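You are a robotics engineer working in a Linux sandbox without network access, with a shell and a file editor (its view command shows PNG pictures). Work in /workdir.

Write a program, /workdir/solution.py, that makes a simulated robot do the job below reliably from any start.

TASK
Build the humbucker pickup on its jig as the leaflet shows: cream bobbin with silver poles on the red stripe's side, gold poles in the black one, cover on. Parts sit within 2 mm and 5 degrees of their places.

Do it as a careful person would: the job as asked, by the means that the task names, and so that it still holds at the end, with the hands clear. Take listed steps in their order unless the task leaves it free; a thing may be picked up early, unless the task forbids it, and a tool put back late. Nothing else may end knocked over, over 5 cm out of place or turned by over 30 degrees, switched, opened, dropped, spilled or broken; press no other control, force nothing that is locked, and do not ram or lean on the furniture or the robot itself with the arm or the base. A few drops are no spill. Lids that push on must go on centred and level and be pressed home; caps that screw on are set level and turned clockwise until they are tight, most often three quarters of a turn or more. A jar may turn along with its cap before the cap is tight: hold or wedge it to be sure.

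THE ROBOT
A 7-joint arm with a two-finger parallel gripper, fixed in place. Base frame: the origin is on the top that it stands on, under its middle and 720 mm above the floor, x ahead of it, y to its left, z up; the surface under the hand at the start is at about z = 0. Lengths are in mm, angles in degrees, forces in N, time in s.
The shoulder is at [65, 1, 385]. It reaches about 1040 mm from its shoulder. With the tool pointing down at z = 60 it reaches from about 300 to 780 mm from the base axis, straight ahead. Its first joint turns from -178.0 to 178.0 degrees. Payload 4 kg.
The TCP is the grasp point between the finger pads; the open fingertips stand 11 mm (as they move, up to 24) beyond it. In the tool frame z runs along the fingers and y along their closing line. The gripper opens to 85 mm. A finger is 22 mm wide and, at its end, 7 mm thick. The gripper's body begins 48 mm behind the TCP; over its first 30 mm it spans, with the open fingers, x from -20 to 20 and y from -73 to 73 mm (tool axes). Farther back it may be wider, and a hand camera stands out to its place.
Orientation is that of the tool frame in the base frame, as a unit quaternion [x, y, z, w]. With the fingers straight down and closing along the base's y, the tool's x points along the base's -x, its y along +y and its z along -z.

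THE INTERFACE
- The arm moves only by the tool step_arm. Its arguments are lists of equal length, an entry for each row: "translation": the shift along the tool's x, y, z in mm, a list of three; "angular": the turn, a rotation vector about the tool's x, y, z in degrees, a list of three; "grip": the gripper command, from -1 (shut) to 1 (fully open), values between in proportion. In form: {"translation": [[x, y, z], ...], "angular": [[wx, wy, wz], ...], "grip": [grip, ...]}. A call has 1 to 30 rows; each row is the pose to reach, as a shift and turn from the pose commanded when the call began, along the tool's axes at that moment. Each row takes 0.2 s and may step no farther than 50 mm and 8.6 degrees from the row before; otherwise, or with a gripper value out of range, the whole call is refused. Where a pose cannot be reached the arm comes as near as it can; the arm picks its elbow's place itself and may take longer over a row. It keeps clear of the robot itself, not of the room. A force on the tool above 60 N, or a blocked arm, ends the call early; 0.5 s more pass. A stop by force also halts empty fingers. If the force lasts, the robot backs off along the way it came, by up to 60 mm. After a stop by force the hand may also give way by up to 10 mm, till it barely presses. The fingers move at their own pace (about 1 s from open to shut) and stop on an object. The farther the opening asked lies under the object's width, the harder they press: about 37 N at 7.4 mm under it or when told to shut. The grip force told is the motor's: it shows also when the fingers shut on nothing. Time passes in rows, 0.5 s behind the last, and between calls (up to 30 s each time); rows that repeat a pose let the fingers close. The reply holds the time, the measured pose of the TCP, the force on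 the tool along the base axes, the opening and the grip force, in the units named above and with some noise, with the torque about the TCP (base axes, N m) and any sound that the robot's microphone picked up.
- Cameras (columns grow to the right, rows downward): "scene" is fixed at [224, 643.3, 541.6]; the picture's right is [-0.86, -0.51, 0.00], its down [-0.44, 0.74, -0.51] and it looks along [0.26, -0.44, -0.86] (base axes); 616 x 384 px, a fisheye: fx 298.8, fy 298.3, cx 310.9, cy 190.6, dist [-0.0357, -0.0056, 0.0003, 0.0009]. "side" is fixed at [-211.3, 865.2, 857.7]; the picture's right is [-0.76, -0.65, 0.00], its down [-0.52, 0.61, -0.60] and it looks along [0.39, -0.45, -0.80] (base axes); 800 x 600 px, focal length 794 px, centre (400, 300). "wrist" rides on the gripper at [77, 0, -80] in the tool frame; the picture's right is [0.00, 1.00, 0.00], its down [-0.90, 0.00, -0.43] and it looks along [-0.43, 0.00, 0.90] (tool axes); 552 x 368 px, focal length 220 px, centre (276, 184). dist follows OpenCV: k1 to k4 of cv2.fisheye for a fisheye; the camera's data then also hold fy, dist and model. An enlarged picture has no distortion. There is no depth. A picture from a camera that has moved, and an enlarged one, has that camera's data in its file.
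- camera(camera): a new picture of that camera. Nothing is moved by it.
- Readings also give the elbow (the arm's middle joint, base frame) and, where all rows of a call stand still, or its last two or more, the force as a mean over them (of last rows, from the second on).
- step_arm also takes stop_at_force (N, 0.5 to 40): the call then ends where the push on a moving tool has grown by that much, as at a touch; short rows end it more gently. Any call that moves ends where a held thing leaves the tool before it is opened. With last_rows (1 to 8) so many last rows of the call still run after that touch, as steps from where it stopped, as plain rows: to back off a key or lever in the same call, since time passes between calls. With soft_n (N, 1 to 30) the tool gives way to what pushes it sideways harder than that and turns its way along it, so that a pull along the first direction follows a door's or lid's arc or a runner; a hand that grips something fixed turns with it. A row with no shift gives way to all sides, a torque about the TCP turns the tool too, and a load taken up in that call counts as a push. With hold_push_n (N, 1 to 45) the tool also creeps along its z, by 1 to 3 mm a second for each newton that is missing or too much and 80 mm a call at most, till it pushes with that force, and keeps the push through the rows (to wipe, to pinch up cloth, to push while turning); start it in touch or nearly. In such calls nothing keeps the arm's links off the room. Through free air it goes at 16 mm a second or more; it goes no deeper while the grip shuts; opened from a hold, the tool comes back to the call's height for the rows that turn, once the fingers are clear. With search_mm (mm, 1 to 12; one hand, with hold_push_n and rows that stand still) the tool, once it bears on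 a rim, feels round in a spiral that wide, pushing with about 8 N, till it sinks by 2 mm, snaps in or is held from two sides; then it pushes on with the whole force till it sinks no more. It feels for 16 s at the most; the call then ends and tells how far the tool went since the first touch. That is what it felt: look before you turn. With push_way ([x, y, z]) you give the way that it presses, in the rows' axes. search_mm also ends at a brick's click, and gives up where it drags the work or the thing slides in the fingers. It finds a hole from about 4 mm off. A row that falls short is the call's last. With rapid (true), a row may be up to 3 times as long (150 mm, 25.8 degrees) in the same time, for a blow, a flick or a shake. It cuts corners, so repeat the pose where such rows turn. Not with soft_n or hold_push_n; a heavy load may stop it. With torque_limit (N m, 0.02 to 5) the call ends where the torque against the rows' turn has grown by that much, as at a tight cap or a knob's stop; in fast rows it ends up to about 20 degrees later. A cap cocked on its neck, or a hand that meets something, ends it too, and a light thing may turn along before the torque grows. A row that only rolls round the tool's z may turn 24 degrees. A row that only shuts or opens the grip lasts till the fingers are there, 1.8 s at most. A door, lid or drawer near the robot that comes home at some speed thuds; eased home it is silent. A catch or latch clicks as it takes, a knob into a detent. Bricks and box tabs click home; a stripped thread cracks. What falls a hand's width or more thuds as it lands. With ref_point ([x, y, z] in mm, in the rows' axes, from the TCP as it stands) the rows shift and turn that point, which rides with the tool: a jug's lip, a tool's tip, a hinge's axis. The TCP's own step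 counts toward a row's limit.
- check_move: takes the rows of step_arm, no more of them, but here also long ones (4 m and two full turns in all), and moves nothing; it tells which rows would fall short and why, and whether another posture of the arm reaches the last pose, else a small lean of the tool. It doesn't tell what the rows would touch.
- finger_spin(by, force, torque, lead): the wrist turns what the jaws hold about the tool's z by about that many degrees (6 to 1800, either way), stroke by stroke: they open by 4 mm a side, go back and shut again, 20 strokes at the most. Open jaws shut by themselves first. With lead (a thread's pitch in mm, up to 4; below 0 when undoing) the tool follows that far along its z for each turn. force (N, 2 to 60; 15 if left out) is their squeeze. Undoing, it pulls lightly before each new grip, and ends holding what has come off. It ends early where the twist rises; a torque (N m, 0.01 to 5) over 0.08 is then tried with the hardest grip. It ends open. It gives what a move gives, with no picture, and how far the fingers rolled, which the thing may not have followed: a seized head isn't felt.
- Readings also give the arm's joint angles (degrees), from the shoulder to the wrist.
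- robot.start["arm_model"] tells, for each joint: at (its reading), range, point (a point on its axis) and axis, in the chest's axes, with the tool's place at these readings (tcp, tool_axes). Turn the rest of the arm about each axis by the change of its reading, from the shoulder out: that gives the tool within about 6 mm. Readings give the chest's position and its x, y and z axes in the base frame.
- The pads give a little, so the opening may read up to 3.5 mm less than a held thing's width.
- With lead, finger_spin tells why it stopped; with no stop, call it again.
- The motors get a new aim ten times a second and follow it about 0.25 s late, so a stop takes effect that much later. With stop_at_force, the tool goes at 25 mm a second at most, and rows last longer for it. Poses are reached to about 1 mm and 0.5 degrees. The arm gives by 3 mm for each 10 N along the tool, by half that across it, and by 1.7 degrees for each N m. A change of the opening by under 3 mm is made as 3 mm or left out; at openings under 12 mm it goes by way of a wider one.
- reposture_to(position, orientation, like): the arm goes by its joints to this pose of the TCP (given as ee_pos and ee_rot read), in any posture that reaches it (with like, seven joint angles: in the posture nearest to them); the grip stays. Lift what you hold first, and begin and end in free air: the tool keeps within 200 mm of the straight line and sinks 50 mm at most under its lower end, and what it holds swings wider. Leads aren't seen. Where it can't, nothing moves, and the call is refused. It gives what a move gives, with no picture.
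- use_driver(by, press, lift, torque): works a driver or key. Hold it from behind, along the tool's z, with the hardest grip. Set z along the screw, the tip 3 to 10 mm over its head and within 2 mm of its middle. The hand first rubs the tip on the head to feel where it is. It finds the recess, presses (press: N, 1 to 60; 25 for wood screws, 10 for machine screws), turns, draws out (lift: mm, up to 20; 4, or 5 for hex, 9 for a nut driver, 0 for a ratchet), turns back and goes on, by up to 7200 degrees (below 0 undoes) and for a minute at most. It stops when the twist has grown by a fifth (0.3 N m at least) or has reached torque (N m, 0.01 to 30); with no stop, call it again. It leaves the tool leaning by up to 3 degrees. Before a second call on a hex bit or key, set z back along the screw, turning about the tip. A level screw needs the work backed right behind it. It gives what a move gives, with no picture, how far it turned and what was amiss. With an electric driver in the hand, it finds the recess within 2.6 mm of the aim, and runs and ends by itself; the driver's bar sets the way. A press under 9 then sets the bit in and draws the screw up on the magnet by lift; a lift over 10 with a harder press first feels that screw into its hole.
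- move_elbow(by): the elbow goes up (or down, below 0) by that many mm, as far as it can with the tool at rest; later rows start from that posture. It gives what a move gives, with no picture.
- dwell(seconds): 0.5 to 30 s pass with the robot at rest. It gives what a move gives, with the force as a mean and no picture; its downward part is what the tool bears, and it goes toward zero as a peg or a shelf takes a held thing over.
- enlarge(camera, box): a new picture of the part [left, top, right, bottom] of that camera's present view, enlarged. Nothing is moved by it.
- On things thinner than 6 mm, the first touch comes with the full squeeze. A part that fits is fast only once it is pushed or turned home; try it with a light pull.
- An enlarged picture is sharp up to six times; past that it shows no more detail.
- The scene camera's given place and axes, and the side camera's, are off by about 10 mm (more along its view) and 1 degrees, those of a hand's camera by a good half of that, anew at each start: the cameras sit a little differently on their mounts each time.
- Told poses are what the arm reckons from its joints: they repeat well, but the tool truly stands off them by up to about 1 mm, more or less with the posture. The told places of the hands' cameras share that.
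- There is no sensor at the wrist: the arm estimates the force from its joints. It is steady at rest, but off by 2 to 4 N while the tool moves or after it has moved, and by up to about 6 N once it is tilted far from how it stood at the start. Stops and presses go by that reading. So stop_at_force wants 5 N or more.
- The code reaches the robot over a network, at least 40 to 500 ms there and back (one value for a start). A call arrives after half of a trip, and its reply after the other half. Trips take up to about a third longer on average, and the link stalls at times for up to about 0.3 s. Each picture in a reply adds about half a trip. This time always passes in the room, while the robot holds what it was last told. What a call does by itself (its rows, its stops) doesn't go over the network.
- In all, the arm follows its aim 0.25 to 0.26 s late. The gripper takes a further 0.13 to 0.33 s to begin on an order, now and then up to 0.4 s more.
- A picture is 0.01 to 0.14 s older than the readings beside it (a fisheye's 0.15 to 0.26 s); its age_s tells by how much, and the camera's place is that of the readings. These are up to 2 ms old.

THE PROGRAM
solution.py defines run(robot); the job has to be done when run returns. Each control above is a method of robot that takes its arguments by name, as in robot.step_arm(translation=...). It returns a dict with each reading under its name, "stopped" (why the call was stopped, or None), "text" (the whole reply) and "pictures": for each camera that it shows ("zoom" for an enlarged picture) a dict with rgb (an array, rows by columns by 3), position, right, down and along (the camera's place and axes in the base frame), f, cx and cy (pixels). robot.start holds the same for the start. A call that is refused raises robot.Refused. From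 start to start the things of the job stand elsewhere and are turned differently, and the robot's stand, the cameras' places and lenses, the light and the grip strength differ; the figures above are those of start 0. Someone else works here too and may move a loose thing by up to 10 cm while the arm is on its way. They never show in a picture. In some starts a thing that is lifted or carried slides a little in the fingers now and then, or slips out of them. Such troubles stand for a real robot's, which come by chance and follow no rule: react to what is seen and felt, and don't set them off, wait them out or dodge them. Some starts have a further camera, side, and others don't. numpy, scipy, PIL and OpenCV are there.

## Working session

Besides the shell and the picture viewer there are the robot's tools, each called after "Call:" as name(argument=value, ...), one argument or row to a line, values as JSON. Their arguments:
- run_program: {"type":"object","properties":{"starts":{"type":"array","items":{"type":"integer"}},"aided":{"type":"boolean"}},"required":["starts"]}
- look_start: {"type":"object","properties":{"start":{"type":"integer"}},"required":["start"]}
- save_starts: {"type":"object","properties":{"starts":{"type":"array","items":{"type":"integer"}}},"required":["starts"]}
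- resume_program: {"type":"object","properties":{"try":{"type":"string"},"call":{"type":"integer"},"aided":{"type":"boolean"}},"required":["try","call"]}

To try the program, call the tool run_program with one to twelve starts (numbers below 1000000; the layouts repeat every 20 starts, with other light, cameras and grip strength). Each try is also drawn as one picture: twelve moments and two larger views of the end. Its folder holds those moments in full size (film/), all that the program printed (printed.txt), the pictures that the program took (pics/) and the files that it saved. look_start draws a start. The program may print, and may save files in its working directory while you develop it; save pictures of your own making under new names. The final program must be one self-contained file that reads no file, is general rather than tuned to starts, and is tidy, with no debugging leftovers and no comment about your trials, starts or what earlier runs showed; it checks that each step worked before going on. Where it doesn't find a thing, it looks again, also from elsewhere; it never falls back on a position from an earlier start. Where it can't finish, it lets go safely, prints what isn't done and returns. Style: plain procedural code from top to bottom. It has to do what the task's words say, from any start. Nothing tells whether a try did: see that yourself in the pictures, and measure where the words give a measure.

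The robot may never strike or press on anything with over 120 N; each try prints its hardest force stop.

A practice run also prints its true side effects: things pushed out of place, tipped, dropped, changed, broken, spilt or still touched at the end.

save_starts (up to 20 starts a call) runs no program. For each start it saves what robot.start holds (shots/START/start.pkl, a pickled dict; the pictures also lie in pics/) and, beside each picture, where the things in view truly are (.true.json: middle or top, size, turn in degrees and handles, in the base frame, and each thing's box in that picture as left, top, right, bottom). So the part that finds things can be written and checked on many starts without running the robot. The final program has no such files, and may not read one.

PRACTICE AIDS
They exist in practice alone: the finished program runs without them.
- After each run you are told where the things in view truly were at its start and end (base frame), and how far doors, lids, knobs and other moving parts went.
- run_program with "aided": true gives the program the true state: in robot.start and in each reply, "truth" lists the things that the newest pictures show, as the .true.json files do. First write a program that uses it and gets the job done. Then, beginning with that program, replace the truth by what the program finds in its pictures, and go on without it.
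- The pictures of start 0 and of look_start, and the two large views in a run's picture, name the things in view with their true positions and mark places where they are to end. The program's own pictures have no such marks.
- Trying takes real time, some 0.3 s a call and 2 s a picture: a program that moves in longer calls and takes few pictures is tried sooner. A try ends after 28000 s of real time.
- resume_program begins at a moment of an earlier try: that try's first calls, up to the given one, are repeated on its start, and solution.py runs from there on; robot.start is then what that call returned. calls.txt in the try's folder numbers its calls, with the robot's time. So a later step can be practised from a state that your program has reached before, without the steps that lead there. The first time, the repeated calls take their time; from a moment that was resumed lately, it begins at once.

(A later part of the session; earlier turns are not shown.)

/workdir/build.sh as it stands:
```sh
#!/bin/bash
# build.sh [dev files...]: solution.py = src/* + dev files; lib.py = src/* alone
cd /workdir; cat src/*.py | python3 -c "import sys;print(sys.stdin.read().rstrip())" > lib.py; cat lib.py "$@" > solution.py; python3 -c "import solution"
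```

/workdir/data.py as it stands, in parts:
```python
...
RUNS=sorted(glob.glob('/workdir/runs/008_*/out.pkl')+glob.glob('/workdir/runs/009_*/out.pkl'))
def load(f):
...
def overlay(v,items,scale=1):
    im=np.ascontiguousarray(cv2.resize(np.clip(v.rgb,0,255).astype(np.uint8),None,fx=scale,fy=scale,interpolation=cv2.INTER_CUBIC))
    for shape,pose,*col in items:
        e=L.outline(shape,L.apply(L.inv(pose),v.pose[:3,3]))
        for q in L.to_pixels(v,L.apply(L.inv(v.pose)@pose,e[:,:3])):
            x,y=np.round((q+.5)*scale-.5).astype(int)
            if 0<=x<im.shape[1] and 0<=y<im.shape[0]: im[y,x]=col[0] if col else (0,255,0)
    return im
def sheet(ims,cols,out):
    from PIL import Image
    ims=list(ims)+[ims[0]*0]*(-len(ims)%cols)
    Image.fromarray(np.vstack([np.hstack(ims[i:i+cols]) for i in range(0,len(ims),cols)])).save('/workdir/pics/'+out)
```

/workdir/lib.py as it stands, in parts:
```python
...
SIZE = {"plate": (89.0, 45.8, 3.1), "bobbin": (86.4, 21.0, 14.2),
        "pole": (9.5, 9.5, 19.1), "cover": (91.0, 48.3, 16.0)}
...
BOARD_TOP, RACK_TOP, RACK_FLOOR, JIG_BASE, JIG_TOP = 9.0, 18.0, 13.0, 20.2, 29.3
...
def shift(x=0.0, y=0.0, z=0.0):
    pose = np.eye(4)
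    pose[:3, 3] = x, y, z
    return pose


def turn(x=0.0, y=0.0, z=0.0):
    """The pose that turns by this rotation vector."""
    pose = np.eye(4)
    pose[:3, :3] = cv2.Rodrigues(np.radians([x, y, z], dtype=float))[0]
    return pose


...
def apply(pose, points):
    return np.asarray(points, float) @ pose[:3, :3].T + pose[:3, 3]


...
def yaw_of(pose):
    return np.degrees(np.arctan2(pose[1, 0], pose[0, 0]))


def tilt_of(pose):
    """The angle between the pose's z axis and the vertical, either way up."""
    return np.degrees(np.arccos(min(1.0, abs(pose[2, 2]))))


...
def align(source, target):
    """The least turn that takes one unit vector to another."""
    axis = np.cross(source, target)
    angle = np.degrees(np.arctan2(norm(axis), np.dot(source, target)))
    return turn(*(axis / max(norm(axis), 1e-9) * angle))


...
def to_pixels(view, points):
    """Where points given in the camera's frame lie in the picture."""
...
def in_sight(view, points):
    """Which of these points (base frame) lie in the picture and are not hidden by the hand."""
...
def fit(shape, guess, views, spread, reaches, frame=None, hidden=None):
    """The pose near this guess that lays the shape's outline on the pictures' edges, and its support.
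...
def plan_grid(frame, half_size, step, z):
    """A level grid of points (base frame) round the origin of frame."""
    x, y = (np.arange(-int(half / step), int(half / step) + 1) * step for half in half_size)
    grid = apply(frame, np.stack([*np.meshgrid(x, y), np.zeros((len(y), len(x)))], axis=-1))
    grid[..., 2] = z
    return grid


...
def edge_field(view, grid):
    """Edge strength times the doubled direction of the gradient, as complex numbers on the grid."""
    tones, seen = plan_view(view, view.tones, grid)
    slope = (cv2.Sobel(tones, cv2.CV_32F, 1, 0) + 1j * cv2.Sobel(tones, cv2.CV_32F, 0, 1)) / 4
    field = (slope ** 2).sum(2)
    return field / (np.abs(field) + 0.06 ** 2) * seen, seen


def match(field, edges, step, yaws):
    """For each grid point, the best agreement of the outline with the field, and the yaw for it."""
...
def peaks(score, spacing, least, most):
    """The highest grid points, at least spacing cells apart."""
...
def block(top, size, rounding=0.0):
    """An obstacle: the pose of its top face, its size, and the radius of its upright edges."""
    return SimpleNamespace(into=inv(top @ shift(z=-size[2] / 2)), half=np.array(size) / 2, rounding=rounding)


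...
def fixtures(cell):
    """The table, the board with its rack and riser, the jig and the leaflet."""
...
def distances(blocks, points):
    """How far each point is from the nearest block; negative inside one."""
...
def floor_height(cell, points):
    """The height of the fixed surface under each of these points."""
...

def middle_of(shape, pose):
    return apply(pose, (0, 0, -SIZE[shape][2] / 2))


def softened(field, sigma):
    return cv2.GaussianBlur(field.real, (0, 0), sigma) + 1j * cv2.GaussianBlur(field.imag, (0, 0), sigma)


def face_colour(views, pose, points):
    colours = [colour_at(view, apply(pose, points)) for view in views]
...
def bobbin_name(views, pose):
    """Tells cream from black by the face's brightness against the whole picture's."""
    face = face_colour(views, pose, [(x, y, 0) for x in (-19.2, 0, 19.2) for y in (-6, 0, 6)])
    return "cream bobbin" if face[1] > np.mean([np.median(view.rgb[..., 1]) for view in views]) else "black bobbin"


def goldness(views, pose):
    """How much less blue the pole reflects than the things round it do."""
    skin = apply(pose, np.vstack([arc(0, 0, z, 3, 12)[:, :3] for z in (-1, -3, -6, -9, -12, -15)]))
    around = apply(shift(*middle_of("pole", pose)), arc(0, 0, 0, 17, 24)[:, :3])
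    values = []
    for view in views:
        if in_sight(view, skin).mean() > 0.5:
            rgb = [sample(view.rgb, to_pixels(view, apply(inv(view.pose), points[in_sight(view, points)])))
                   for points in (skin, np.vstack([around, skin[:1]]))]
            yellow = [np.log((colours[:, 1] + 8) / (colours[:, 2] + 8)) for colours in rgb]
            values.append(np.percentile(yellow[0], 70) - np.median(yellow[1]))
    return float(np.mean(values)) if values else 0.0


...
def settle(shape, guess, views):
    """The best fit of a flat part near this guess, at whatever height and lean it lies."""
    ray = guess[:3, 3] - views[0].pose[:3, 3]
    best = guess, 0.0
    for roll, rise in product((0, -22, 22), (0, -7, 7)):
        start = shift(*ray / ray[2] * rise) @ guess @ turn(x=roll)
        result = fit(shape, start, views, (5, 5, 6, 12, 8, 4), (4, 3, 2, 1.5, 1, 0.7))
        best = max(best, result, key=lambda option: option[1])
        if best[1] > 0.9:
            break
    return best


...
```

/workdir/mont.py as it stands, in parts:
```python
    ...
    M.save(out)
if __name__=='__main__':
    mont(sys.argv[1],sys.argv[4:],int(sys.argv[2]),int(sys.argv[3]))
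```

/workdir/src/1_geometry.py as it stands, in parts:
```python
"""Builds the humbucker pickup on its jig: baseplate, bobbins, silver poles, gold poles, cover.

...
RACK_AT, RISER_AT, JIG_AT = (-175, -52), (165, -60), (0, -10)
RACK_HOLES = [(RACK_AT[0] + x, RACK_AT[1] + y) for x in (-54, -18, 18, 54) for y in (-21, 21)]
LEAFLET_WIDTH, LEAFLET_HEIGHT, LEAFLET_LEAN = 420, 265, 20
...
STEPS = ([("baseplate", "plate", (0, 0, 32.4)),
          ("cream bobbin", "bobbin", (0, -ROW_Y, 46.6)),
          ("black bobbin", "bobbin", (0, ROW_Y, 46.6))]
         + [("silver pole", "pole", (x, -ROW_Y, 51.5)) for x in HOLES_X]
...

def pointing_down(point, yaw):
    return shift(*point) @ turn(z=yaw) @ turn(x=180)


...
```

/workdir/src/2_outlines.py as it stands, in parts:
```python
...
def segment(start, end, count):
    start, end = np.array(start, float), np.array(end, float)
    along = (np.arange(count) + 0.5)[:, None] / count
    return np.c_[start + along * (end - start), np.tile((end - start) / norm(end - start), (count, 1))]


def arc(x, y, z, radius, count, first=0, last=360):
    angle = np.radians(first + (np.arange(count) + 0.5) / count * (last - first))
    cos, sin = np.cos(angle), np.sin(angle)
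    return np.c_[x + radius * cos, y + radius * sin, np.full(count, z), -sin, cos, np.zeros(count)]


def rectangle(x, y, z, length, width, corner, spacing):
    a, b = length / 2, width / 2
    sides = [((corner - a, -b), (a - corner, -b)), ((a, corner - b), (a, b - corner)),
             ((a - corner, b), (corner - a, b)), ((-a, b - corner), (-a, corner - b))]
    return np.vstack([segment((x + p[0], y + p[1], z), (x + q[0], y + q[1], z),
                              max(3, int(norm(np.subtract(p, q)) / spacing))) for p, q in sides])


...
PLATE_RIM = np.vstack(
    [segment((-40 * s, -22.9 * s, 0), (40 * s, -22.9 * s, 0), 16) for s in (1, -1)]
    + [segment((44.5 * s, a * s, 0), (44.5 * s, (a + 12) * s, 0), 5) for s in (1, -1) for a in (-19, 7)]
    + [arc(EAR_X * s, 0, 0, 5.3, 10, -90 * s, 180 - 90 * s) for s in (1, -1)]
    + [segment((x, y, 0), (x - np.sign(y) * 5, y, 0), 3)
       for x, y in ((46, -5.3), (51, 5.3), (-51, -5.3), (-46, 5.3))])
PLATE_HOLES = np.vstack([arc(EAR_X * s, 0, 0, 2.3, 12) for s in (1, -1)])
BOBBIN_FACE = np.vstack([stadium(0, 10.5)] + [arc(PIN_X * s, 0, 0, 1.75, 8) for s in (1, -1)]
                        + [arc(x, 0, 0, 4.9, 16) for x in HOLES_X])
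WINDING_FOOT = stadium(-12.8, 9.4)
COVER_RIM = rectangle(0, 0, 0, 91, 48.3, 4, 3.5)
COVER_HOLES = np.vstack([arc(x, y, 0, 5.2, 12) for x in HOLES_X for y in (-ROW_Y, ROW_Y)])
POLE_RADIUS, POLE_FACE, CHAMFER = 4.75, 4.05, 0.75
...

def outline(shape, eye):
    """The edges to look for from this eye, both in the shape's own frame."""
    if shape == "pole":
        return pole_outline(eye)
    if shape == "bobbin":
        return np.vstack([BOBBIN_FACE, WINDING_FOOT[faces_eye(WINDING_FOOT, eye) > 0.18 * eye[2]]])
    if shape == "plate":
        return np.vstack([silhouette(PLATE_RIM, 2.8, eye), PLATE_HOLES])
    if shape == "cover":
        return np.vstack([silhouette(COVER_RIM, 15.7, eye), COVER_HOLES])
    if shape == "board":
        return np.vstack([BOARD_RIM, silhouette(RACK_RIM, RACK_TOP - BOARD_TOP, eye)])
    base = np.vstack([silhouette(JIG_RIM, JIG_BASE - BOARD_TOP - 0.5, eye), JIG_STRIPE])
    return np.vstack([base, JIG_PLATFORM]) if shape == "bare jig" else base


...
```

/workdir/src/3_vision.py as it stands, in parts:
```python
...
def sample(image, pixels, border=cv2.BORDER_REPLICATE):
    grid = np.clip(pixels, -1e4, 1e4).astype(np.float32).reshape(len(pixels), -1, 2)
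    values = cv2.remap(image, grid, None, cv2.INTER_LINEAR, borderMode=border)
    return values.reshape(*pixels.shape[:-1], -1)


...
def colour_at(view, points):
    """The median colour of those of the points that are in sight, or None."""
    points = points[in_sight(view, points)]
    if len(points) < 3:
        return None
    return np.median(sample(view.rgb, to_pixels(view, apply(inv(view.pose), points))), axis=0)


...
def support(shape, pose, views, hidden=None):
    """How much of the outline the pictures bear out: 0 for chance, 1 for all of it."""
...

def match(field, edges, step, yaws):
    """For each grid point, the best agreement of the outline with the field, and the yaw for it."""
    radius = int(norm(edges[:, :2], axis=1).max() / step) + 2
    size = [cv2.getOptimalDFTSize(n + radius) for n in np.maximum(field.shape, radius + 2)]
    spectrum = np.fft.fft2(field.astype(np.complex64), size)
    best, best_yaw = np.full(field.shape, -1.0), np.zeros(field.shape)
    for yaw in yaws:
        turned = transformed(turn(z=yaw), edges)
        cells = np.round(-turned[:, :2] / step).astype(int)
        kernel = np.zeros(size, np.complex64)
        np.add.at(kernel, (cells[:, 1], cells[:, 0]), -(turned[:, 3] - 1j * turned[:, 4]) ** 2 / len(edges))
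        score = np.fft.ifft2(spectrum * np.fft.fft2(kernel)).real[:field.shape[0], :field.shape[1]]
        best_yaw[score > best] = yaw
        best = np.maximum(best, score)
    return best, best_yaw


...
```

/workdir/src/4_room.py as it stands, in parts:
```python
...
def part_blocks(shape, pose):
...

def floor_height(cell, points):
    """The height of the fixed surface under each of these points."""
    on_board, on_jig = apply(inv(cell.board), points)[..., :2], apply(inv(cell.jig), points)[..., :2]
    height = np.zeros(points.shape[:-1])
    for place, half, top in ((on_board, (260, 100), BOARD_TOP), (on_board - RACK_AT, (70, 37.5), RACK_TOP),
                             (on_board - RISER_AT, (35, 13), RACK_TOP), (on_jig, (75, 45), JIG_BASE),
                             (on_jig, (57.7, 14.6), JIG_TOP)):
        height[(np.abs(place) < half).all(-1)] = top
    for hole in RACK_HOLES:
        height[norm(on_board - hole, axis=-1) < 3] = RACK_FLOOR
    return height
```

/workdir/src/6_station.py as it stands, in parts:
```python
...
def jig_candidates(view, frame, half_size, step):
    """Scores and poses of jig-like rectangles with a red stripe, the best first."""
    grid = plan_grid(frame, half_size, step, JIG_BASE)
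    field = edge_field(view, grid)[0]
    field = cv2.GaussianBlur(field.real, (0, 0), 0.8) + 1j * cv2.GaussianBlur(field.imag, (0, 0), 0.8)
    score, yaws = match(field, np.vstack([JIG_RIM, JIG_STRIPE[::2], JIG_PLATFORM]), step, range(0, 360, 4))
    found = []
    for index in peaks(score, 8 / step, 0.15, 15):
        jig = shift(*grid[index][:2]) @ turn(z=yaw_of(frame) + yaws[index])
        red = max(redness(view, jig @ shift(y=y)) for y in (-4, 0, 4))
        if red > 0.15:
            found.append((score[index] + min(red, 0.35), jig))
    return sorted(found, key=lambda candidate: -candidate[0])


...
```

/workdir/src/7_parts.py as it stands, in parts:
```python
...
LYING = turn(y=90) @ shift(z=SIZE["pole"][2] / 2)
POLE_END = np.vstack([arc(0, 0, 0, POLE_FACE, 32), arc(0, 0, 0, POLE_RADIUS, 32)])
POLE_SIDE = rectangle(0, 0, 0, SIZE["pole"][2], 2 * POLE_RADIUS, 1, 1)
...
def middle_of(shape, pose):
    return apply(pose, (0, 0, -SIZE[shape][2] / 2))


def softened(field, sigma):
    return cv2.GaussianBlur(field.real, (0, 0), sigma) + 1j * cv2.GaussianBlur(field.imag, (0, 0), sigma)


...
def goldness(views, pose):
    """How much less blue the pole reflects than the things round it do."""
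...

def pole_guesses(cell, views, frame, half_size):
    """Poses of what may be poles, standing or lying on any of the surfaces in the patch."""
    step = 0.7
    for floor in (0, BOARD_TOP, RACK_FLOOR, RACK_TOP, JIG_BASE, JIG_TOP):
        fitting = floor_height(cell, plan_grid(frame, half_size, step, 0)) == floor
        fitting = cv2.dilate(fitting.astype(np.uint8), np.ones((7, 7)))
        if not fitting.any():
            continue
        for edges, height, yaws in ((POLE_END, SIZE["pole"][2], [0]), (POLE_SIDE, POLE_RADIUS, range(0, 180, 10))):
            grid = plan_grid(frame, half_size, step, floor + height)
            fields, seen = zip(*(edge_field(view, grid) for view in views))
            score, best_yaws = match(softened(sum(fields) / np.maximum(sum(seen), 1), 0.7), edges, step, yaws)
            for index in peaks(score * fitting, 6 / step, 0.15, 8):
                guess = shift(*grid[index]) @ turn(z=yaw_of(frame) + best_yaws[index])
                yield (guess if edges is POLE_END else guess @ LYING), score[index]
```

```bash
cd /workdir && sed -i 's/stadium(-12.8, 9.4)/stadium(-12.6, 9.3)/' src/2_outlines.py && python3 - <<'E'
p='src/7_parts.py'; s=open(p).read()
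a=s.index('def pole_guesses')
s=s[:a]+'''def pole_guesses(cell, views, frame, half_size):
    """Poses of what may be poles, standing or lying on any of the surfaces in the patch."""
    step = 0.7
    for floor in (0, BOARD_TOP, RACK_FLOOR, RACK_TOP, JIG_BASE, JIG_TOP):
        fitting = floor_height(cell, plan_grid(frame, half_size, step, 0)) == floor
        fitting = cv2.dilate(fitting.astype(np.uint8), np.ones((7, 7)))
        if not fitting.any():
            continue
        for edges, height, yaws in ((POLE_END, SIZE["pole"][2], [0]), (POLE_SIDE, POLE_RADIUS, range(0, 180, 10))):
            grid = plan_grid(frame, half_size, step, floor + height)
            fields, seen = zip(*(edge_field(view, grid) for view in views))
            score, best_yaws = match(softened(sum(fields) / np.maximum(sum(seen), 1), 0.7), edges, step, yaws)
            for index in peaks(score * fitting, 6 / step, 0.15, 8):
                guess = shift(*grid[index]) @ turn(z=yaw_of(frame) + best_yaws[index])
                yield (guess if edges is POLE_END else guess @ LYING), score[index]


def fit_pole(guess, views):
    """The pole's pose near this guess; each view may be a little off from the others."""
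    centre = shift(*middle_of("pole", guess))
    standing = tilt_of(guess) < 10
    spread = (1.5, 1.5, 0.5, 0, 0, 0) if standing else (2, 2, 1.5, 12, 12, 8)
    pose = fit("pole", guess, views, spread, (1.5, 1, 0.7, 0.5), centre)[0]
    each = [fit("pole", pose, [view], (0.6, 0.6, 0, 0, 0, 0), (1, 0.7, 0.5), centre)[1] for view in views
            if in_sight(view, apply(pose, [(0, 0, 0), (0, 0, -10)])).all()]
    return pose, each
E
python3 - <<'E'
p='/workdir/src/7_parts.py'; s=open(p).read()
a=s.index('def pole_guesses')
s=s+'''

def fit_pole(guess, views):
    """The pole's pose near this guess; each view may be a little off from the others."""
    centre = shift(*middle_of("pole", guess))
    standing = tilt_of(guess) < 10
    spread = (1.5, 1.5, 0.5, 0, 0, 0) if standing else (2, 2, 1.5, 12, 12, 8)
    pose = fit("pole", guess, views, spread, (1.5, 1, 0.7, 0.5), centre)[0]
    each = [fit("pole", pose, [view], (0.6, 0.6, 0, 0, 0, 0), (1, 0.7, 0.5), centre)[1] for view in views
            if in_sight(view, apply(pose, [(0, 0, 0), (0, 0, -10)])).all()]
    return pose, each
'''
open(p,'w').write(s)
E
./build.sh; cat > t6.py <<'E'
from data import *
import time,sys
ALL=[]
for f in RUNS:
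    d=load(f); t0=time.time(); found=[]; cell=d['cell']
    big=[]
    for t in d['truth']:
        for sh in ('plate','bobbin','cover'):
            if sh in t['name']: big+=[L.block(L.shift(*t['centre'][:2],40)@L.turn(z=t['yaw']),(t['size'][0],t['size'][1],45))]
    for fr,h,vs in d['views']:
        for g,s in L.pole_guesses(cell,vs,fr,h):
            if L.distances(big,L.middle_of('pole',g))<3: continue
            pose,each=L.fit_pole(g,vs)
            if each: found.append(dict(pose=pose,each=each,s=s,gold=L.goldness(vs,pose),vs=vs,mid=L.middle_of('pole',pose),run=d['name']))
    T=[t for t in d['truth'] if 'pole' in t['name']]; out=[]
    for t in T:
        c=[p for p in found if np.linalg.norm(p['mid']-t['centre'])<3.5 and abs(L.tilt_of(p['pose'])-min(t['tilt'],180-t['tilt']))<20]
        if not c: out.append(f"MISS {t['name'][:4]} {L.apply(L.inv(d['board']),t['centre']).round()} T{t['tilt']}"); continue
        p=max(c,key=lambda p:np.mean(p['each'])); p['true']=t
        out.append(f"{t['name'][0]}{'L' if t['tilt'] else ''} {np.mean(p['each']):.2f}/{min(p['each']):.2f} s{p['s']:.2f} g{p['gold']:.1f}")
    fp=[p for p in found if all(np.linalg.norm(p['mid'][:2]-t['centre'][:2])>9 for t in T)]
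    fp.sort(key=lambda p:-np.mean(p['each']))
    print(d['name'][9:],' | '.join(out),'\n      FP',len(fp),[f"{np.mean(p['each']):.2f}/{min(p['each']):.2f} s{p['s']:.2f} n{len(p['each'])}{'L' if L.tilt_of(p['pose'])>10 else ''}" for p in fp[:3]],round(time.time()-t0))
    ALL+=fp[:3]
ims=[]
for p in sorted(ALL,key=lambda p:-np.mean(p['each']))[:24]:
    for v in p['vs']:
        im=overlay(v,[('pole',p['pose'])],2); c=(L.to_pixels(v,L.apply(L.inv(v.pose),p['mid']))*2)
        im=cv2.getRectSubPix(im,(150,150),tuple(map(float,c))); cv2.putText(im,f"{p['run'][9:]} {np.mean(p['each']):.2f}",(2,12),0,.4,(255,255,255)); ims.append(im)
sheet(ims,8,'fp.png')
E
python3 t6.py
```

```text
13 s 0.73/0.56 s0.70 g0.0 | s 0.59/0.58 s0.61 g-0.1 | s 0.52/0.52 s0.36 g0.1 | s 0.65/0.60 s0.61 g0.0 | g 0.87/0.87 s0.60 g1.2 | g 0.76/0.74 s0.65 g1.0 | g 0.72/0.65 s0.71 g0.5 | g 0.85/0.82 s0.75 g1.0 
      FP 236 ['0.69/0.69 s0.41 n1', '0.62/0.55 s0.35 n2L', '0.53/0.52 s0.36 n2L'] 8
19 s 0.76/0.69 s0.82 g0.1 | s 0.73/0.66 s0.75 g0.1 | s 0.56/0.53 s0.50 g-0.0 | sL 0.52/0.47 s0.65 g-0.2 | g 0.88/0.87 s0.75 g1.2 | g 0.79/0.79 s0.66 g1.2 | g 0.80/0.74 s0.69 g1.2 | g 0.82/0.77 s0.73 g1.2 
      FP 207 ['0.53/0.49 s0.76 n2L', '0.48/0.44 s0.76 n2L', '0.48/0.15 s0.43 n2'] 7
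5 s 0.80/0.80 s0.88 g-0.1 | s 0.65/0.51 s0.71 g-0.1 | s 0.69/0.67 s0.70 g0.0 | s 0.68/0.63 s0.80 g-0.1 | g 0.88/0.85 s0.78 g1.0 | gL 0.56/0.56 s0.81 g1.0 | gL 0.50/0.49 s0.72 g1.1 | g 0.77/0.76 s0.64 g0.9 
      FP 211 ['0.57/0.57 s0.82 n1', '0.57/0.57 s0.19 n1', '0.57/0.57 s0.22 n1'] 7
21 s 0.58/0.55 s0.53 g-0.1 | s 0.61/0.59 s0.76 g-0.2 | s 0.68/0.61 s0.69 g-0.0 | s 0.62/0.56 s0.59 g0.1 | g 0.85/0.81 s0.76 g0.9 | g 0.85/0.85 s0.70 g1.1 | g 0.83/0.82 s0.86 g1.3 | g 0.73/0.69 s0.71 g0.5 
      FP 204 ['0.55/0.44 s0.24 n2L', '0.42/0.40 s0.74 n2L', '0.40/0.32 s0.74 n2L'] 7
22 s 0.71/0.67 s0.62 g0.0 | s 0.75/0.67 s0.78 g-0.0 | s 0.71/0.71 s0.62 g0.0 | s 0.69/0.64 s0.61 g0.0 | g 0.83/0.82 s0.69 g1.1 | g 0.85/0.83 s0.78 g1.1 | g 0.83/0.78 s0.87 g1.2 | g 0.83/0.74 s0.70 g1.3 
      FP 219 ['0.57/0.28 s0.40 n2', '0.52/0.45 s0.22 n2L', '0.48/0.15 s0.39 n2'] 8
23 s 0.66/0.52 s0.75 g0.0 | s 0.66/0.51 s0.75 g0.1 | s 0.46/0.45 s0.36 g0.1 | s 0.68/0.57 s0.70 g-0.1 | g 0.86/0.86 s0.64 g1.3 | g 0.78/0.77 s0.81 g1.0 | g 0.81/0.81 s0.73 g0.6 | g 0.88/0.88 s0.77 g1.2 
      FP 248 ['0.62/0.61 s0.39 n2L', '0.56/0.56 s0.33 n1', '0.52/0.52 s0.64 n1'] 8
24 s 0.71/0.56 s0.75 g-0.2 | s 0.62/0.43 s0.42 g0.1 | s 0.63/0.45 s0.76 g-0.2 | s 0.74/0.59 s0.79 g-0.1 | g 0.84/0.77 s0.79 g1.2 | g 0.77/0.67 s0.78 g1.2 | g 0.80/0.74 s0.79 g0.6 | g 0.84/0.78 s0.84 g1.3 
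      FP 215 ['0.49/0.42 s0.26 n2L', '0.46/0.39 s0.74 n2L', '0.44/0.44 s0.36 n2L'] 8
26 s 0.69/0.54 s0.68 g0.0 | s 0.70/0.66 s0.71 g-0.1 | s 0.59/0.56 s0.59 g-0.1 | s 0.67/0.61 s0.67 g0.0 | g 0.84/0.78 s0.78 g1.2 | g 0.80/0.79 s0.76 g1.1 | g 0.89/0.86 s0.81 g1.2 | g 0.86/0.80 s0.73 g1.2 
      FP 224 ['0.58/0.58 s0.86 n1', '0.58/0.58 s0.67 n1', '0.57/0.57 s0.53 n1'] 8
27 sL 0.38/0.37 s0.58 g-0.1 | s 0.69/0.62 s0.75 g-0.0 | s 0.48/0.35 s0.48 g0.0 | s 0.59/0.59 s0.36 g-0.2 | MISS gold [-135.   10.   19.] T0 | g 0.84/0.83 s0.73 g1.2 | g 0.82/0.82 s0.77 g1.1 | g 0.88/0.87 s0.81 g1.1 
      FP 237 ['0.61/0.61 s0.83 n1', '0.60/0.60 s0.74 n1', '0.59/0.59 s0.81 n1'] 7
28 s 0.54/0.54 s0.55 g-0.1 | s 0.58/0.58 s0.59 g-0.1 | s 0.69/0.67 s0.70 g0.0 | s 0.58/0.54 s0.52 g-0.2 | g 0.74/0.74 s0.66 g1.4 | g 0.75/0.69 s0.60 g1.3 | g 0.80/0.77 s0.70 g1.0 | g 0.79/0.73 s0.75 g1.2 
      FP 229 ['0.57/0.57 s0.84 n1', '0.56/0.56 s0.87 n1', '0.54/0.54 s0.93 n1'] 8
29 s 0.60/0.58 s0.55 g0.0 | s 0.69/0.68 s0.72 g0.1 | s 0.67/0.59 s0.67 g-0.2 | s 0.60/0.59 s0.66 g-0.0 | g 0.81/0.77 s0.65 g1.0 | g 0.84/0.84 s0.76 g1.1 | g 0.79/0.77 s0.71 g1.1 | g 0.80/0.78 s0.68 g1.0 
      FP 218 ['0.61/0.61 s0.61 n1', '0.61/0.61 s0.90 n1', '0.58/0.58 s0.80 n1'] 7
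32 s 0.62/0.42 s0.73 g-0.0 | s 0.68/0.65 s0.74 g-0.1 | s 0.63/0.61 s0.52 g0.1 | s 0.58/0.55 s0.66 g-0.0 | gL 0.60/0.58 s0.81 g1.1 | g 0.76/0.70 s0.85 g0.8 | g 0.88/0.87 s0.86 g1.2 | g 0.82/0.71 s0.74 g0.5 
      FP 203 ['0.39/0.30 s0.73 n2L', '0.36/0.31 s0.73 n2L', '0.36/0.26 s0.31 n2L'] 7
35 s 0.70/0.69 s0.67 g0.0 | MISS silv [-203. -108.    9.] T126 | s 0.59/0.46 s0.58 g-0.0 | s 0.74/0.72 s0.40 g0.1 | g 0.81/0.73 s0.85 g0.9 | gL 0.64/0.64 s0.74 g1.0 | g 0.86/0.86 s0.78 g1.2 | g 0.83/0.82 s0.73 g1.1 
      FP 220 ['0.58/0.58 s0.35 n1L', '0.53/0.51 s0.76 n2L', '0.52/0.16 s0.44 n2'] 7
37 s 0.46/0.40 s0.35 g-0.1 | s 0.67/0.61 s0.68 g-0.2 | s 0.74/0.72 s0.86 g-0.1 | s 0.77/0.65 s0.77 g0.1 | g 0.78/0.76 s0.72 g1.1 | g 0.80/0.73 s0.81 g0.8 | g 0.82/0.82 s0.87 g1.2 | g 0.86/0.80 s0.80 g1.2 
      FP 229 ['0.62/0.62 s0.52 n1', '0.60/0.60 s0.80 n1', '0.60/0.60 s0.78 n1'] 7
38 s 0.65/0.51 s0.74 g-0.1 | s 0.70/0.61 s0.78 g0.1 | s 0.72/0.68 s0.80 g-0.1 | s 0.71/0.69 s0.71 g-0.1 | g 0.76/0.70 s0.81 g1.0 | g 0.84/0.81 s0.71 g1.2 | g 0.83/0.81 s0.74 g1.1 | gL 0.59/0.59 s0.81 g1.1 
      FP 213 ['0.55/0.55 s0.76 n1', '0.55/0.55 s0.74 n1', '0.54/0.54 s0.24 n1'] 7  File "<stdin>", line 3
    s=s[:a]+'''def pole_guesses(cell, views, frame, half_size):
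            ^
SyntaxError: unterminated triple-quoted string literal (detected at line 28)
```

View /workdir/pics/fp.png

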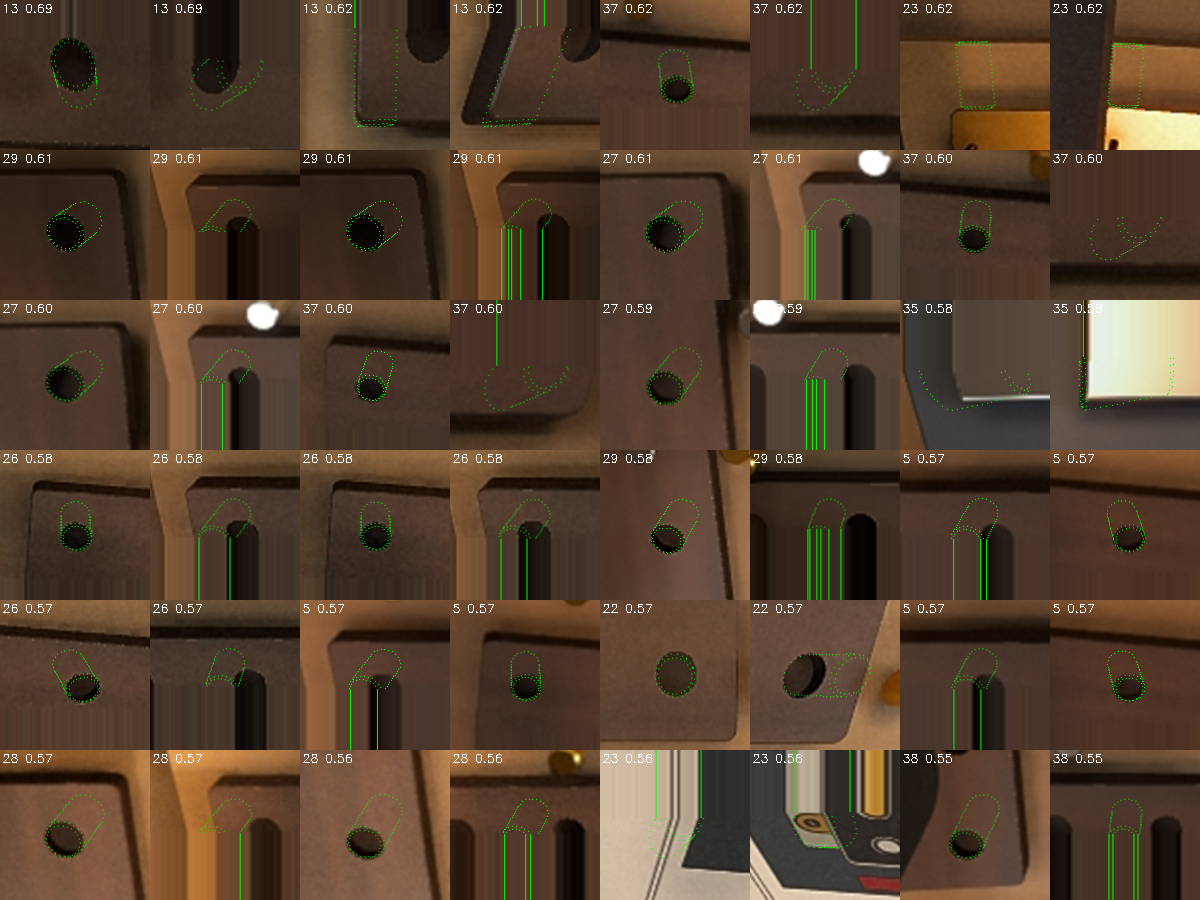

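```bash
cd /workdir && python3 - <<'E'
p='src/2_outlines.py'; s=open(p).read()
s=s.replace('''def outline(shape, eye):
    """The edges to look for from this eye, both in the shape's own frame."""
''','''def pole_streaks(eye):
    """The streaks of light that run along a shiny cylinder."""
    angles = np.arctan2(eye[1], eye[0]) + np.radians([-45, -22, 0, 22, 45])
    return np.vstack([segment((x, y, -2), (x, y, -17), 8)
                      for x, y in zip(POLE_RADIUS * np.cos(angles), POLE_RADIUS * np.sin(angles))])


def outline(shape, eye):
    """The edges to look for from this eye, both in the shape's own frame."""
    if shape == "streaks":
        return pole_streaks(eye)
''')
open(p,'w').write(s)

p='src/4_room.py'; s=open(p).read()
a=s.index('def floor_height')
s=s[:a]+'''def floor_height(cell, points):
    """The height of the fixed surface under each of these points."""
    on_board, on_jig = apply(inv(cell.board), points)[..., :2], apply(inv(cell.jig), points)[..., :2]
    height = np.zeros(points.shape[:-1])
    for place, half, top in ((on_board, (260, 100), BOARD_TOP), (on_board - RACK_AT, (70, 37.5), RACK_TOP),
                             (on_board - RISER_AT, (35, 13), RACK_TOP), (on_jig, (75, 45), JIG_BASE),
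                             (on_jig, (57.7, 14.6), JIG_TOP)):
        height[(np.abs(place) < half).all(-1)] = top
    for hole in RACK_HOLES:
        height[norm(on_board - hole, axis=-1) < 3] = RACK_FLOOR
    return height


def covered_height(cell, points):
    """The height of the top of the baseplate, bobbin or cover over each point; 0 where there is none."""
    height = np.zeros(points.shape[:-1])
    for part in cell.loose + cell.built:
        if part.shape != "pole":
            plan = shift(*middle_of(part.shape, part.pose)) @ turn(z=yaw_of(part.pose))
            inside = (np.abs(apply(inv(plan), points)[..., :2]) < np.array(SIZE[part.shape][:2]) / 2).all(-1)
            height[inside] = np.maximum(height[inside], round(part.pose[2, 3]))
    return height


def behind_leaflet(cell, points):
    local = apply(inv(cell.leaflet), points)
    return (local[..., 1] > -3) & (np.abs(local[..., 0]) < LEAFLET_WIDTH / 2 + 10)


'''
open(p,'w').write(s)
p='src/1_geometry.py'; s=open(p).read()
s=s.replace('''def pointing_down''','''def middle_of(shape, pose):
    return apply(pose, (0, 0, -SIZE[shape][2] / 2))


def pointing_down''')
open(p,'w').write(s)
E
cat > src/7_parts.py <<'E'
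# ---------------------------------------------------------------- finding loose parts

POLE_END = np.vstack([arc(0, 0, 0, POLE_FACE, 32), arc(0, 0, 0, POLE_RADIUS, 32)])
POLE_SIDE = np.vstack([rectangle(0, 0, 0, SIZE["pole"][2], 2 * POLE_RADIUS, 1, 1)]
                      + [segment((-8, y, 0), (8, y, 0), 8) for y in (-2.5, 0, 2.5)])
FACES = {"plate": np.vstack([PLATE_RIM, PLATE_HOLES]), "bobbin": BOBBIN_FACE,
         "cover": np.vstack([COVER_RIM, COVER_HOLES])}


def bobbin_name(views, pose):
    """Tells cream from black by the face's brightness against the whole picture's."""
    face = apply(pose, [(x, y, 0) for x in (-19.2, 0, 19.2) for y in (-6, 0, 6)])
    shades = [colour[1] / np.median(view.rgb[..., 1]) for view in views
              if (colour := colour_at(view, face)) is not None]
    return "cream bobbin" if min(shades, default=0) > 1.1 else "black bobbin"


def goldness(views, pose):
    """How much less blue the pole reflects than the things round it do."""
    skin = apply(pose, np.vstack([arc(0, 0, z, 3, 12)[:, :3] for z in (-1, -3, -6, -9, -12, -15)]))
    around = apply(shift(*middle_of("pole", pose)), arc(0, 0, 0, 17, 24)[:, :3])
    values = []
    for view in views:
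        rgb = [sample(view.rgb, to_pixels(view, apply(inv(view.pose), points))) for points in (skin, around)]
        yellow = [np.log((colours[:, 1] + 8) / (colours[:, 2] + 8)) for colours in rgb]
        values.append(np.percentile(yellow[0], 70) - np.median(yellow[1]))
    return float(np.mean(values))


def as_part(shape, pose, quality, views):
    if shape == "pole":
        name = "gold pole" if goldness(views, pose) > 0.3 else "silver pole"
    else:
        name = bobbin_name(views, pose) if shape == "bobbin" else {"plate": "baseplate", "cover": "cover"}[shape]
    return SimpleNamespace(name=name, shape=shape, pose=pose, quality=quality, views=views)


def overlap(part, other):
    core = apply(part.pose, [(x * (SIZE[part.shape][0] - 10), 0, -z * SIZE[part.shape][2])
                             for x in (-0.5, -0.25, 0, 0.25, 0.5) for z in (0.2, 0.5, 0.8)])
    return distances(part_blocks(other.shape, other.pose)[:1], core).min() < (2 if part.shape == "pole" else 0)


def best_apart(parts):
    """Of parts that would take up the same room, keeps the one that is seen best."""
    kept = []
    for part in sorted(parts, key=lambda part: (part.shape == "pole", -part.quality)):
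        if not any(overlap(part, other) for other in kept):
            kept.append(part)
    return kept


def fit_flat_part(shape, guess, views):
    """The best fit of a flat part near this guess, at whatever height and lean it lies."""
    ray = guess[:3, 3] - views[0].pose[:3, 3]
    best = guess, 0.0
    for roll, rise in product((0, -22, 22), (0, -7, 7)):
        start = shift(*ray / ray[2] * rise) @ guess @ turn(x=roll)
        best = max(best, fit(shape, start, views, (5, 5, 6, 12, 8, 4), (4, 3, 2, 1.5, 1, 0.7)),
                   key=lambda result: result[1])
        if best[1] > 0.87:
            break
    return best


def find_flat_parts(views, frame, half_size):
    """The baseplate, bobbins and cover that show in the patch."""
    found = []
    for shape, pair in product(FACES, (views, views[::-1])):
        grid = plan_grid(frame, np.add(half_size, 40), 1.2, 17 if shape == "plate" else 21)
        score, yaws = match(softened(edge_field(pair[0], grid)[0], 0.8), FACES[shape], 1.2, range(0, 180, 3))
        for index in peaks(score, 10, 0.28, 3):
            guess = SimpleNamespace(shape=shape, pose=shift(*grid[index]) @ turn(z=yaw_of(frame) + yaws[index]))
            if not any(part.quality > 0.85 and overlap(guess, part) for part in found):
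                found.append(as_part(shape, *fit_flat_part(shape, guess.pose, pair), views))
    return best_apart([part for part in found if part.quality > 0.68])


def fit_pole(guess, views):
    """The pole's pose near this guess, and how well all views bear it out."""
    centre = shift(*middle_of("pole", guess))
    standing = tilt_of(guess) < 10
    spread = (1.5, 1.5, 0.5, 0, 0, 0) if standing else (2, 2, 1.5, 8, 8, 8)
    pose = fit("pole", guess, views, spread, (1.5, 1, 0.7, 0.5), centre)[0]
    scores = []
    for view in views:
        own, score = fit("pole", pose, [view], (0.6, 0.6, 0, 0, 0, 0), (1, 0.7, 0.5), centre)
        if not standing:
            score = (score + support("streaks", own, [view])) / 2
        scores.append(score * in_sight(view, apply(pose, [(0, 0, 0), (0, 0, -10)])).all())
    return pose, (np.mean(scores) + min(scores)) / 2


def pole_guesses(cell, views, frame, half_size):
    """Poses of what may be poles, standing, lying or leaning on the surfaces in the patch."""
    step, length = 0.7, SIZE["pole"][2]
    ground = plan_grid(frame, half_size, step, 0)
    floor, covered, free = floor_height(cell, ground), covered_height(cell, ground), ~behind_leaflet(cell, ground)
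    surface = np.maximum(floor, covered).astype(np.float32)
    lowest, highest = (near(surface, np.ones((25, 25))) for near in (cv2.erode, cv2.dilate))

    def search(edges, height, yaws, allowed):
        if not (allowed & free).any():
            return []
        grid = plan_grid(frame, half_size, step, height)
        field = sum(edge_field(view, grid)[0] for view in views) / len(views)
        score, best_yaws = match(softened(field, 0.7), edges, step, yaws)
        return [(index, shift(*grid[index]) @ turn(z=yaw_of(frame) + best_yaws[index]))
                for index in peaks(score * (allowed & free), 6 / step, 0.25, 10)]

    for level in np.unique(floor):
        allowed = cv2.dilate((floor == level).astype(np.uint8), np.ones((7, 7))) > 0
        for _, guess in search(POLE_END, level + length, [0], allowed & (covered == 0)):
            yield guess
    for level in np.arange(0, surface.max() + 2.3, 4.5):
        allowed = (lowest < level + 2.3) & (highest > level - 2.3)
        for index, guess in search(POLE_SIDE, level + POLE_RADIUS, range(0, 180, 10), allowed):
            for lean in (0, -30, 30) if lowest[index] < level - 2.3 < highest[index] - 4.6 else (0,):
                yield guess @ turn(y=90 + lean) @ shift(z=length / 2)


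def find_poles(cell, views, frame, half_size):
    fits = [fit_pole(guess, views) for guess in pole_guesses(cell, views, frame, half_size)]
    return best_apart([as_part("pole", pose, quality, views) for pose, quality in fits if quality > 0.3])


E
python3 - <<'E'
p='/workdir/src/3_vision.py'; s=open(p).read()
s=s.replace('''def match(field''','''def softened(field, sigma):
    return cv2.GaussianBlur(field.real, (0, 0), sigma) + 1j * cv2.GaussianBlur(field.imag, (0, 0), sigma)


def match(field''')
open(p,'w').write(s)
p='/workdir/src/6_station.py'; s=open(p).read()
s=s.replace('''    field = edge_field(view, grid)[0]
    field = cv2.GaussianBlur(field.real, (0, 0), 0.8) + 1j * cv2.GaussianBlur(field.imag, (0, 0), 0.8)
''','''    field = softened(edge_field(view, grid)[0], 0.8)
''')
open(p,'w').write(s)
E
./build.sh; cat > t6.py <<'E'
from data import *
import time,sys
from multiprocessing import Pool
cv2.setNumThreads(1)
def one(f):
    d=load(f); t0=time.time(); cell=d['cell']
    cell.loose=L.best_apart([p for fr,h,vs in d['views'] for p in L.find_flat_parts(vs,fr,h)])
    t1=time.time()
    found=L.best_apart(cell.loose+[p for fr,h,vs in d['views'] for p in L.find_poles(cell,vs,fr,h)])
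    T=[t for t in d['truth'] if any(k in t['name'] for k in('pole','baseplate','bobbin','cover'))]; out=[]; used=set()
    for t in T:
        c=[p for p in found if p.shape in t['name'] and np.linalg.norm(L.middle_of(p.shape,p.pose)+(0,0,5*(p.shape=='plate'))-t['centre'])<5]
        if not c: out.append(f"MISS {t['name'][:9]} {L.apply(L.inv(d['board']),t['centre']).round()} T{t['tilt']}"); continue
        p=c[0]; used.add(id(p))
        out.append(f"{p.name[:2]}{'' if p.name.split()[0] in t['name'] else '!!'}{p.quality:.2f}"+(f"T{L.tilt_of(p.pose):.0f}/{t['tilt']}" if t['tilt'] or L.tilt_of(p.pose)>6 else ''))
    fp=sorted([p for p in found if id(p) not in used],key=lambda p:-p.quality)
    print(d['name'][9:],' '.join(out),' FP',len(fp),[f"{p.name[:2]}{p.quality:.2f}{'L' if L.tilt_of(p.pose)>10 else ''}" for p in fp[:3]],round(t1-t0),round(time.time()-t1),flush=True)
    res=[]
    for p in fp[:3]:
        ims=[]
        for v in p.views:
            im=overlay(v,[(p.shape,p.pose)],2); c=np.clip(L.to_pixels(v,L.apply(L.inv(v.pose),L.middle_of(p.shape,p.pose)))*2,75,(1028,660))
            im=cv2.getRectSubPix(im,(150,150),tuple(map(float,c))); cv2.putText(im,f"{d['name'][9:]} {p.quality:.2f}",(2,12),0,.4,(255,255,255)); ims.append(im)
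        res.append((p.quality,ims))
    return res
if __name__=='__main__':
    R=sorted(sum(Pool(2).map(one,RUNS,1),[]),key=lambda r:-r[0])[:16]
    sheet([im for q,ims in R for im in ims],8,'fp.png')
E
export OMP_NUM_THREADS=1 OPENBLAS_NUM_THREADS=1; python3 t6.py
```

```text
19 ba0.87 cr0.96 bl0.92T17/19 si0.73 si0.69 si0.54 si0.70T84/90 go0.87 go0.79 go0.77 go0.79 co0.91  FP 42 ['si0.45L', 'si0.45L', 'si0.43L'] 6 15
13 ba0.94 cr0.96 bl0.92T7/0 si0.65 si0.58 MISS silver po [-155.  -30.   23.] T0 si0.62 MISS gold pole [-227.  -30.   23.] T0 go0.75 go0.69 go0.83 co0.92  FP 21 ['si0.47L', 'si0.46L', 'si0.44L'] 9 15
5 ba0.94 cr0.93 bl0.91T28/31 si0.80 si0.58 si0.68 si0.65 go0.86 go0.76T88/90 go0.73T89/90 go0.77 co0.92  FP 48 ['go0.57', 'si0.46L', 'si0.45'] 6 16
21 ba0.91 cr0.94 bl0.94 si0.57 si0.60 si0.64 si0.59 go0.83 go0.85 go0.83 go0.71 co0.90  FP 46 ['si0.48L', 'si0.46L', 'si0.44L'] 7 16
22 ba0.92 cr0.95 bl0.90T6/0 si0.69 si0.71 si0.71 si0.66 go0.83 go0.84 go0.81 go0.78 co0.93  FP 46 ['go0.45', 'si0.44L', 'si0.43L'] 6 15
23 ba0.75 cr0.97 bl0.90 si0.59 si0.58 si0.45 si0.63 go0.77 go0.78 go0.81 go0.88 co0.92  FP 46 ['si0.45L', 'si0.44L', 'si0.42L'] 9 16
24 ba0.92 cr0.95 bl0.88 si0.64 si0.53 si0.54 si0.66 go0.80 go0.72 go0.77 go0.81 co0.92  FP 48 ['si0.48L', 'si0.48L', 'si0.47L'] 7 15
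26 ba0.95 cr0.96 bl0.92 si0.62 si0.68 si0.57 si0.64 go0.81 go0.79 go0.88 go0.83 co0.88T15/15  FP 46 ['go0.54', 'go0.52', 'si0.46'] 7 15
27 ba0.95 cr0.93 bl0.91 si0.64T87/90 si0.65 si0.42 si0.54 go0.80 go0.84 go0.82 go0.87 co0.96  FP 45 ['go0.48', 'si0.47L', 'si0.47L'] 7 16
28 ba0.90 cr0.92 bl0.89T14/15 si0.54 si0.58 si0.68 si0.56 go0.74 go0.72 go0.79 go0.76 co0.89  FP 50 ['si0.46L', 'si0.43L', 'go0.43'] 7 16
29 ba0.96 cr0.95 bl0.93T24/21 si0.59 si0.69 si0.63 si0.60 go0.79 go0.84 go0.78 go0.79 co0.90  FP 45 ['go0.47L', 'go0.45', 'go0.43L'] 7 15
32 ba0.92 cr0.93 bl0.90T6/0 si0.52 si0.67 si0.62 si0.57 go0.76T88/90 go0.73 go0.87 go0.77 co0.89  FP 44 ['si0.46L', 'si0.45L', 'si0.44L'] 7 16
35 ba0.91 cr0.96 bl0.93 si0.70 MISS silver po [-203. -108.    9.] T126 si0.53 si0.73 go0.77 go0.78T86/90 go0.86 go0.82 co0.88  FP 46 ['si0.43L', 'si0.43L', 'si0.43L'] 7 15
37 ba0.87 cr0.93 bl0.89 si0.43 si0.64 si0.73 si0.71 go0.77 go0.76 go0.82 go0.83 co0.89  FP 32 ['si0.45L', 'si0.43L', 'si0.43L'] 7 16
38 ba0.95 cr0.95 bl0.89 si0.58 si0.65 si0.70 si0.70 go0.73 go0.82 go0.82 go0.76T87/90 co0.90  FP 46 ['go0.59L', 'go0.51', 'si0.47L'] 8 15
```

View /workdir/pics/fp.png

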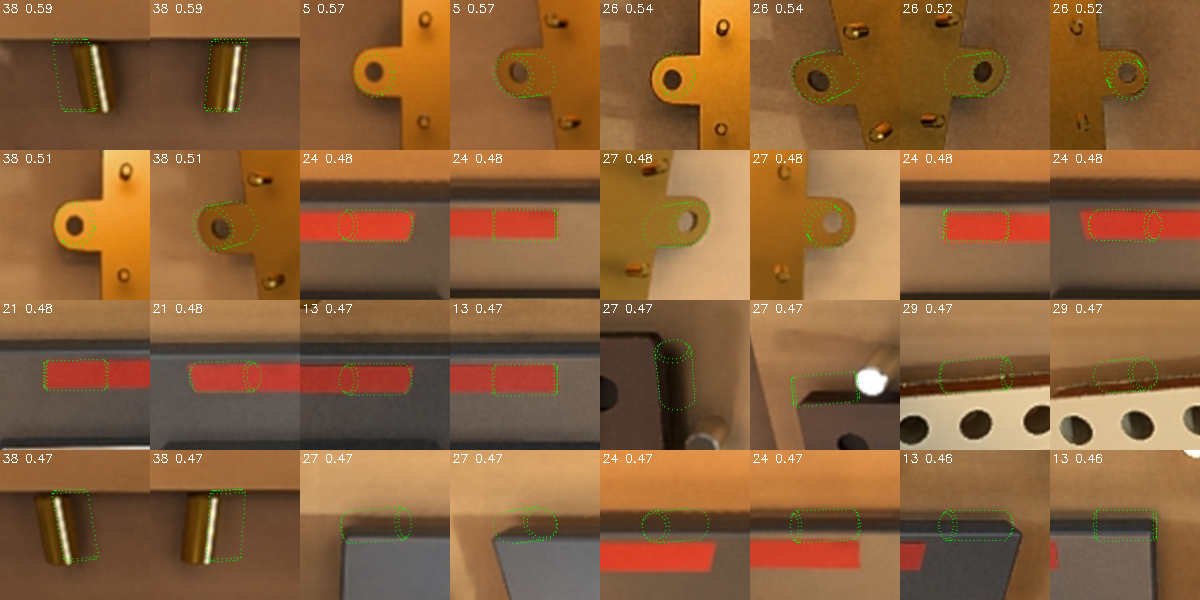

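```bash
cd /workdir && python3 - <<'E'
p='src/7_parts.py'; s=open(p).read()
s=s.replace('''            score = (score + support("streaks", own, [view])) / 2
''','''            beyond = max(support("streaks", own @ shift(z=z), [view]) for z in (-20, 20))
            score = (score + support("streaks", own, [view]) - max(beyond, 0) / 2) / 2
''')
a=s.index('def find_poles')
s=s[:a]+'''def find_poles(cell, views, frame, half_size):
    """The poles in the patch, without those that would stick in something or repeat a clearer one."""
    solid = fixtures(cell) + [b for part in cell.loose + cell.built if part.shape != "pole"
                              for b in part_blocks(part.shape, part.pose)]
    fits = [fit_pole(guess, views) for guess in pole_guesses(cell, views, frame, half_size)]
    found = []
    for pose, quality in sorted(fits, key=lambda result: -result[1]):
        if quality < 0.3 or distances(solid, apply(pose, [(0, 0, z) for z in (-3, -6, -9)])).min() < 3:
            continue
        rays = [(view.pose[:3, 3], middle_of("pole", pose) - view.pose[:3, 3]) for view in views]
        if all(norm(np.cross(middle_of("pole", part.pose) - eye, ray)) > 6 * norm(ray)
               for part in found for eye, ray in rays):
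            found.append(as_part("pole", pose, quality, views))
    return best_apart(found)


'''
open(p,'w').write(s)
E
./build.sh; export OMP_NUM_THREADS=1 OPENBLAS_NUM_THREADS=1; python3 t6.py | sed 's/ ba0.*FP/ FP/' | tr '\n' ';'; python3 - <<'E'
from data import *
d=load('/workdir/runs/009_start35/out.pkl'); cell=d['cell']
t=[t for t in d['truth'] if t.get('tilt')==126][0]; print(t)
fr,h,vs=d['views'][2]; c=np.array(t['centre']); ims=[]
best=None
for g in L.pole_guesses(cell,vs,fr,h):
    if np.linalg.norm(L.middle_of('pole',g)-c)<14:
        p,q=L.fit_pole(g,vs); print(L.middle_of('pole',g)-c,g[:3,2],'->',L.middle_of('pole',p)-c,p[:3,2],round(q,2))
ax=d['board'][:3,1]*np.cos(np.radians(36))+(0,0,np.sin(np.radians(36)))
g=L.shift(*c)@L.align(np.array([0,0,1.]),ax)@L.shift(z=9.55); p,q=L.fit_pole(g,vs); print('truth start',L.middle_of('pole',p)-c,p[:3,2],q)
for v in vs:
    im=overlay(v,[('pole',p)],4); ims.append(cv2.getRectSubPix(im,(400,400),tuple(map(float,L.to_pixels(v,L.apply(L.inv(v.pose),c))*4))))
sheet(ims,2,'b.png')
E
```

```text
19 FP 8 ['si0.40', 'si0.39', 'si0.38'] 7 16;13 FP 0 [] 9 17;5 FP 10 ['si0.45', 'si0.45', 'si0.45'] 6 17;21 FP 1 ['go0.32'] 7 17;22 FP 7 ['si0.42', 'si0.42', 'si0.41'] 6 17;23 FP 0 [] 9 17;24 FP 0 [] 7 17;26 FP 11 ['si0.46', 'si0.44', 'si0.44'] 7 17;27 FP 11 ['si0.40', 'si0.40', 'si0.40'] 8 18;28 FP 11 ['si0.43', 'si0.42', 'si0.42'] 7 17;29 FP 9 ['si0.35', 'si0.34', 'si0.33'] 7 17;32 FP 0 [] 7 17;35 FP 9 ['si0.41', 'si0.41', 'si0.39'] 7 17;37 FP 0 [] 7 17;38 FP 11 ['si0.41', 'si0.40', 'si0.40'] 8 16;{'name': 'silver pole piece', 'centre': [312.0, -498.0, 9.0], 'size': [10.0, 10.0, 19.0], 'yaw': -113.0, 'tilt': 126, 'foot_top_z': [-1.0, 19.0]}
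truth start [-0.1   0.38  0.97] [-0.58 -0.55  0.6 ] 0.6634041657671332
```

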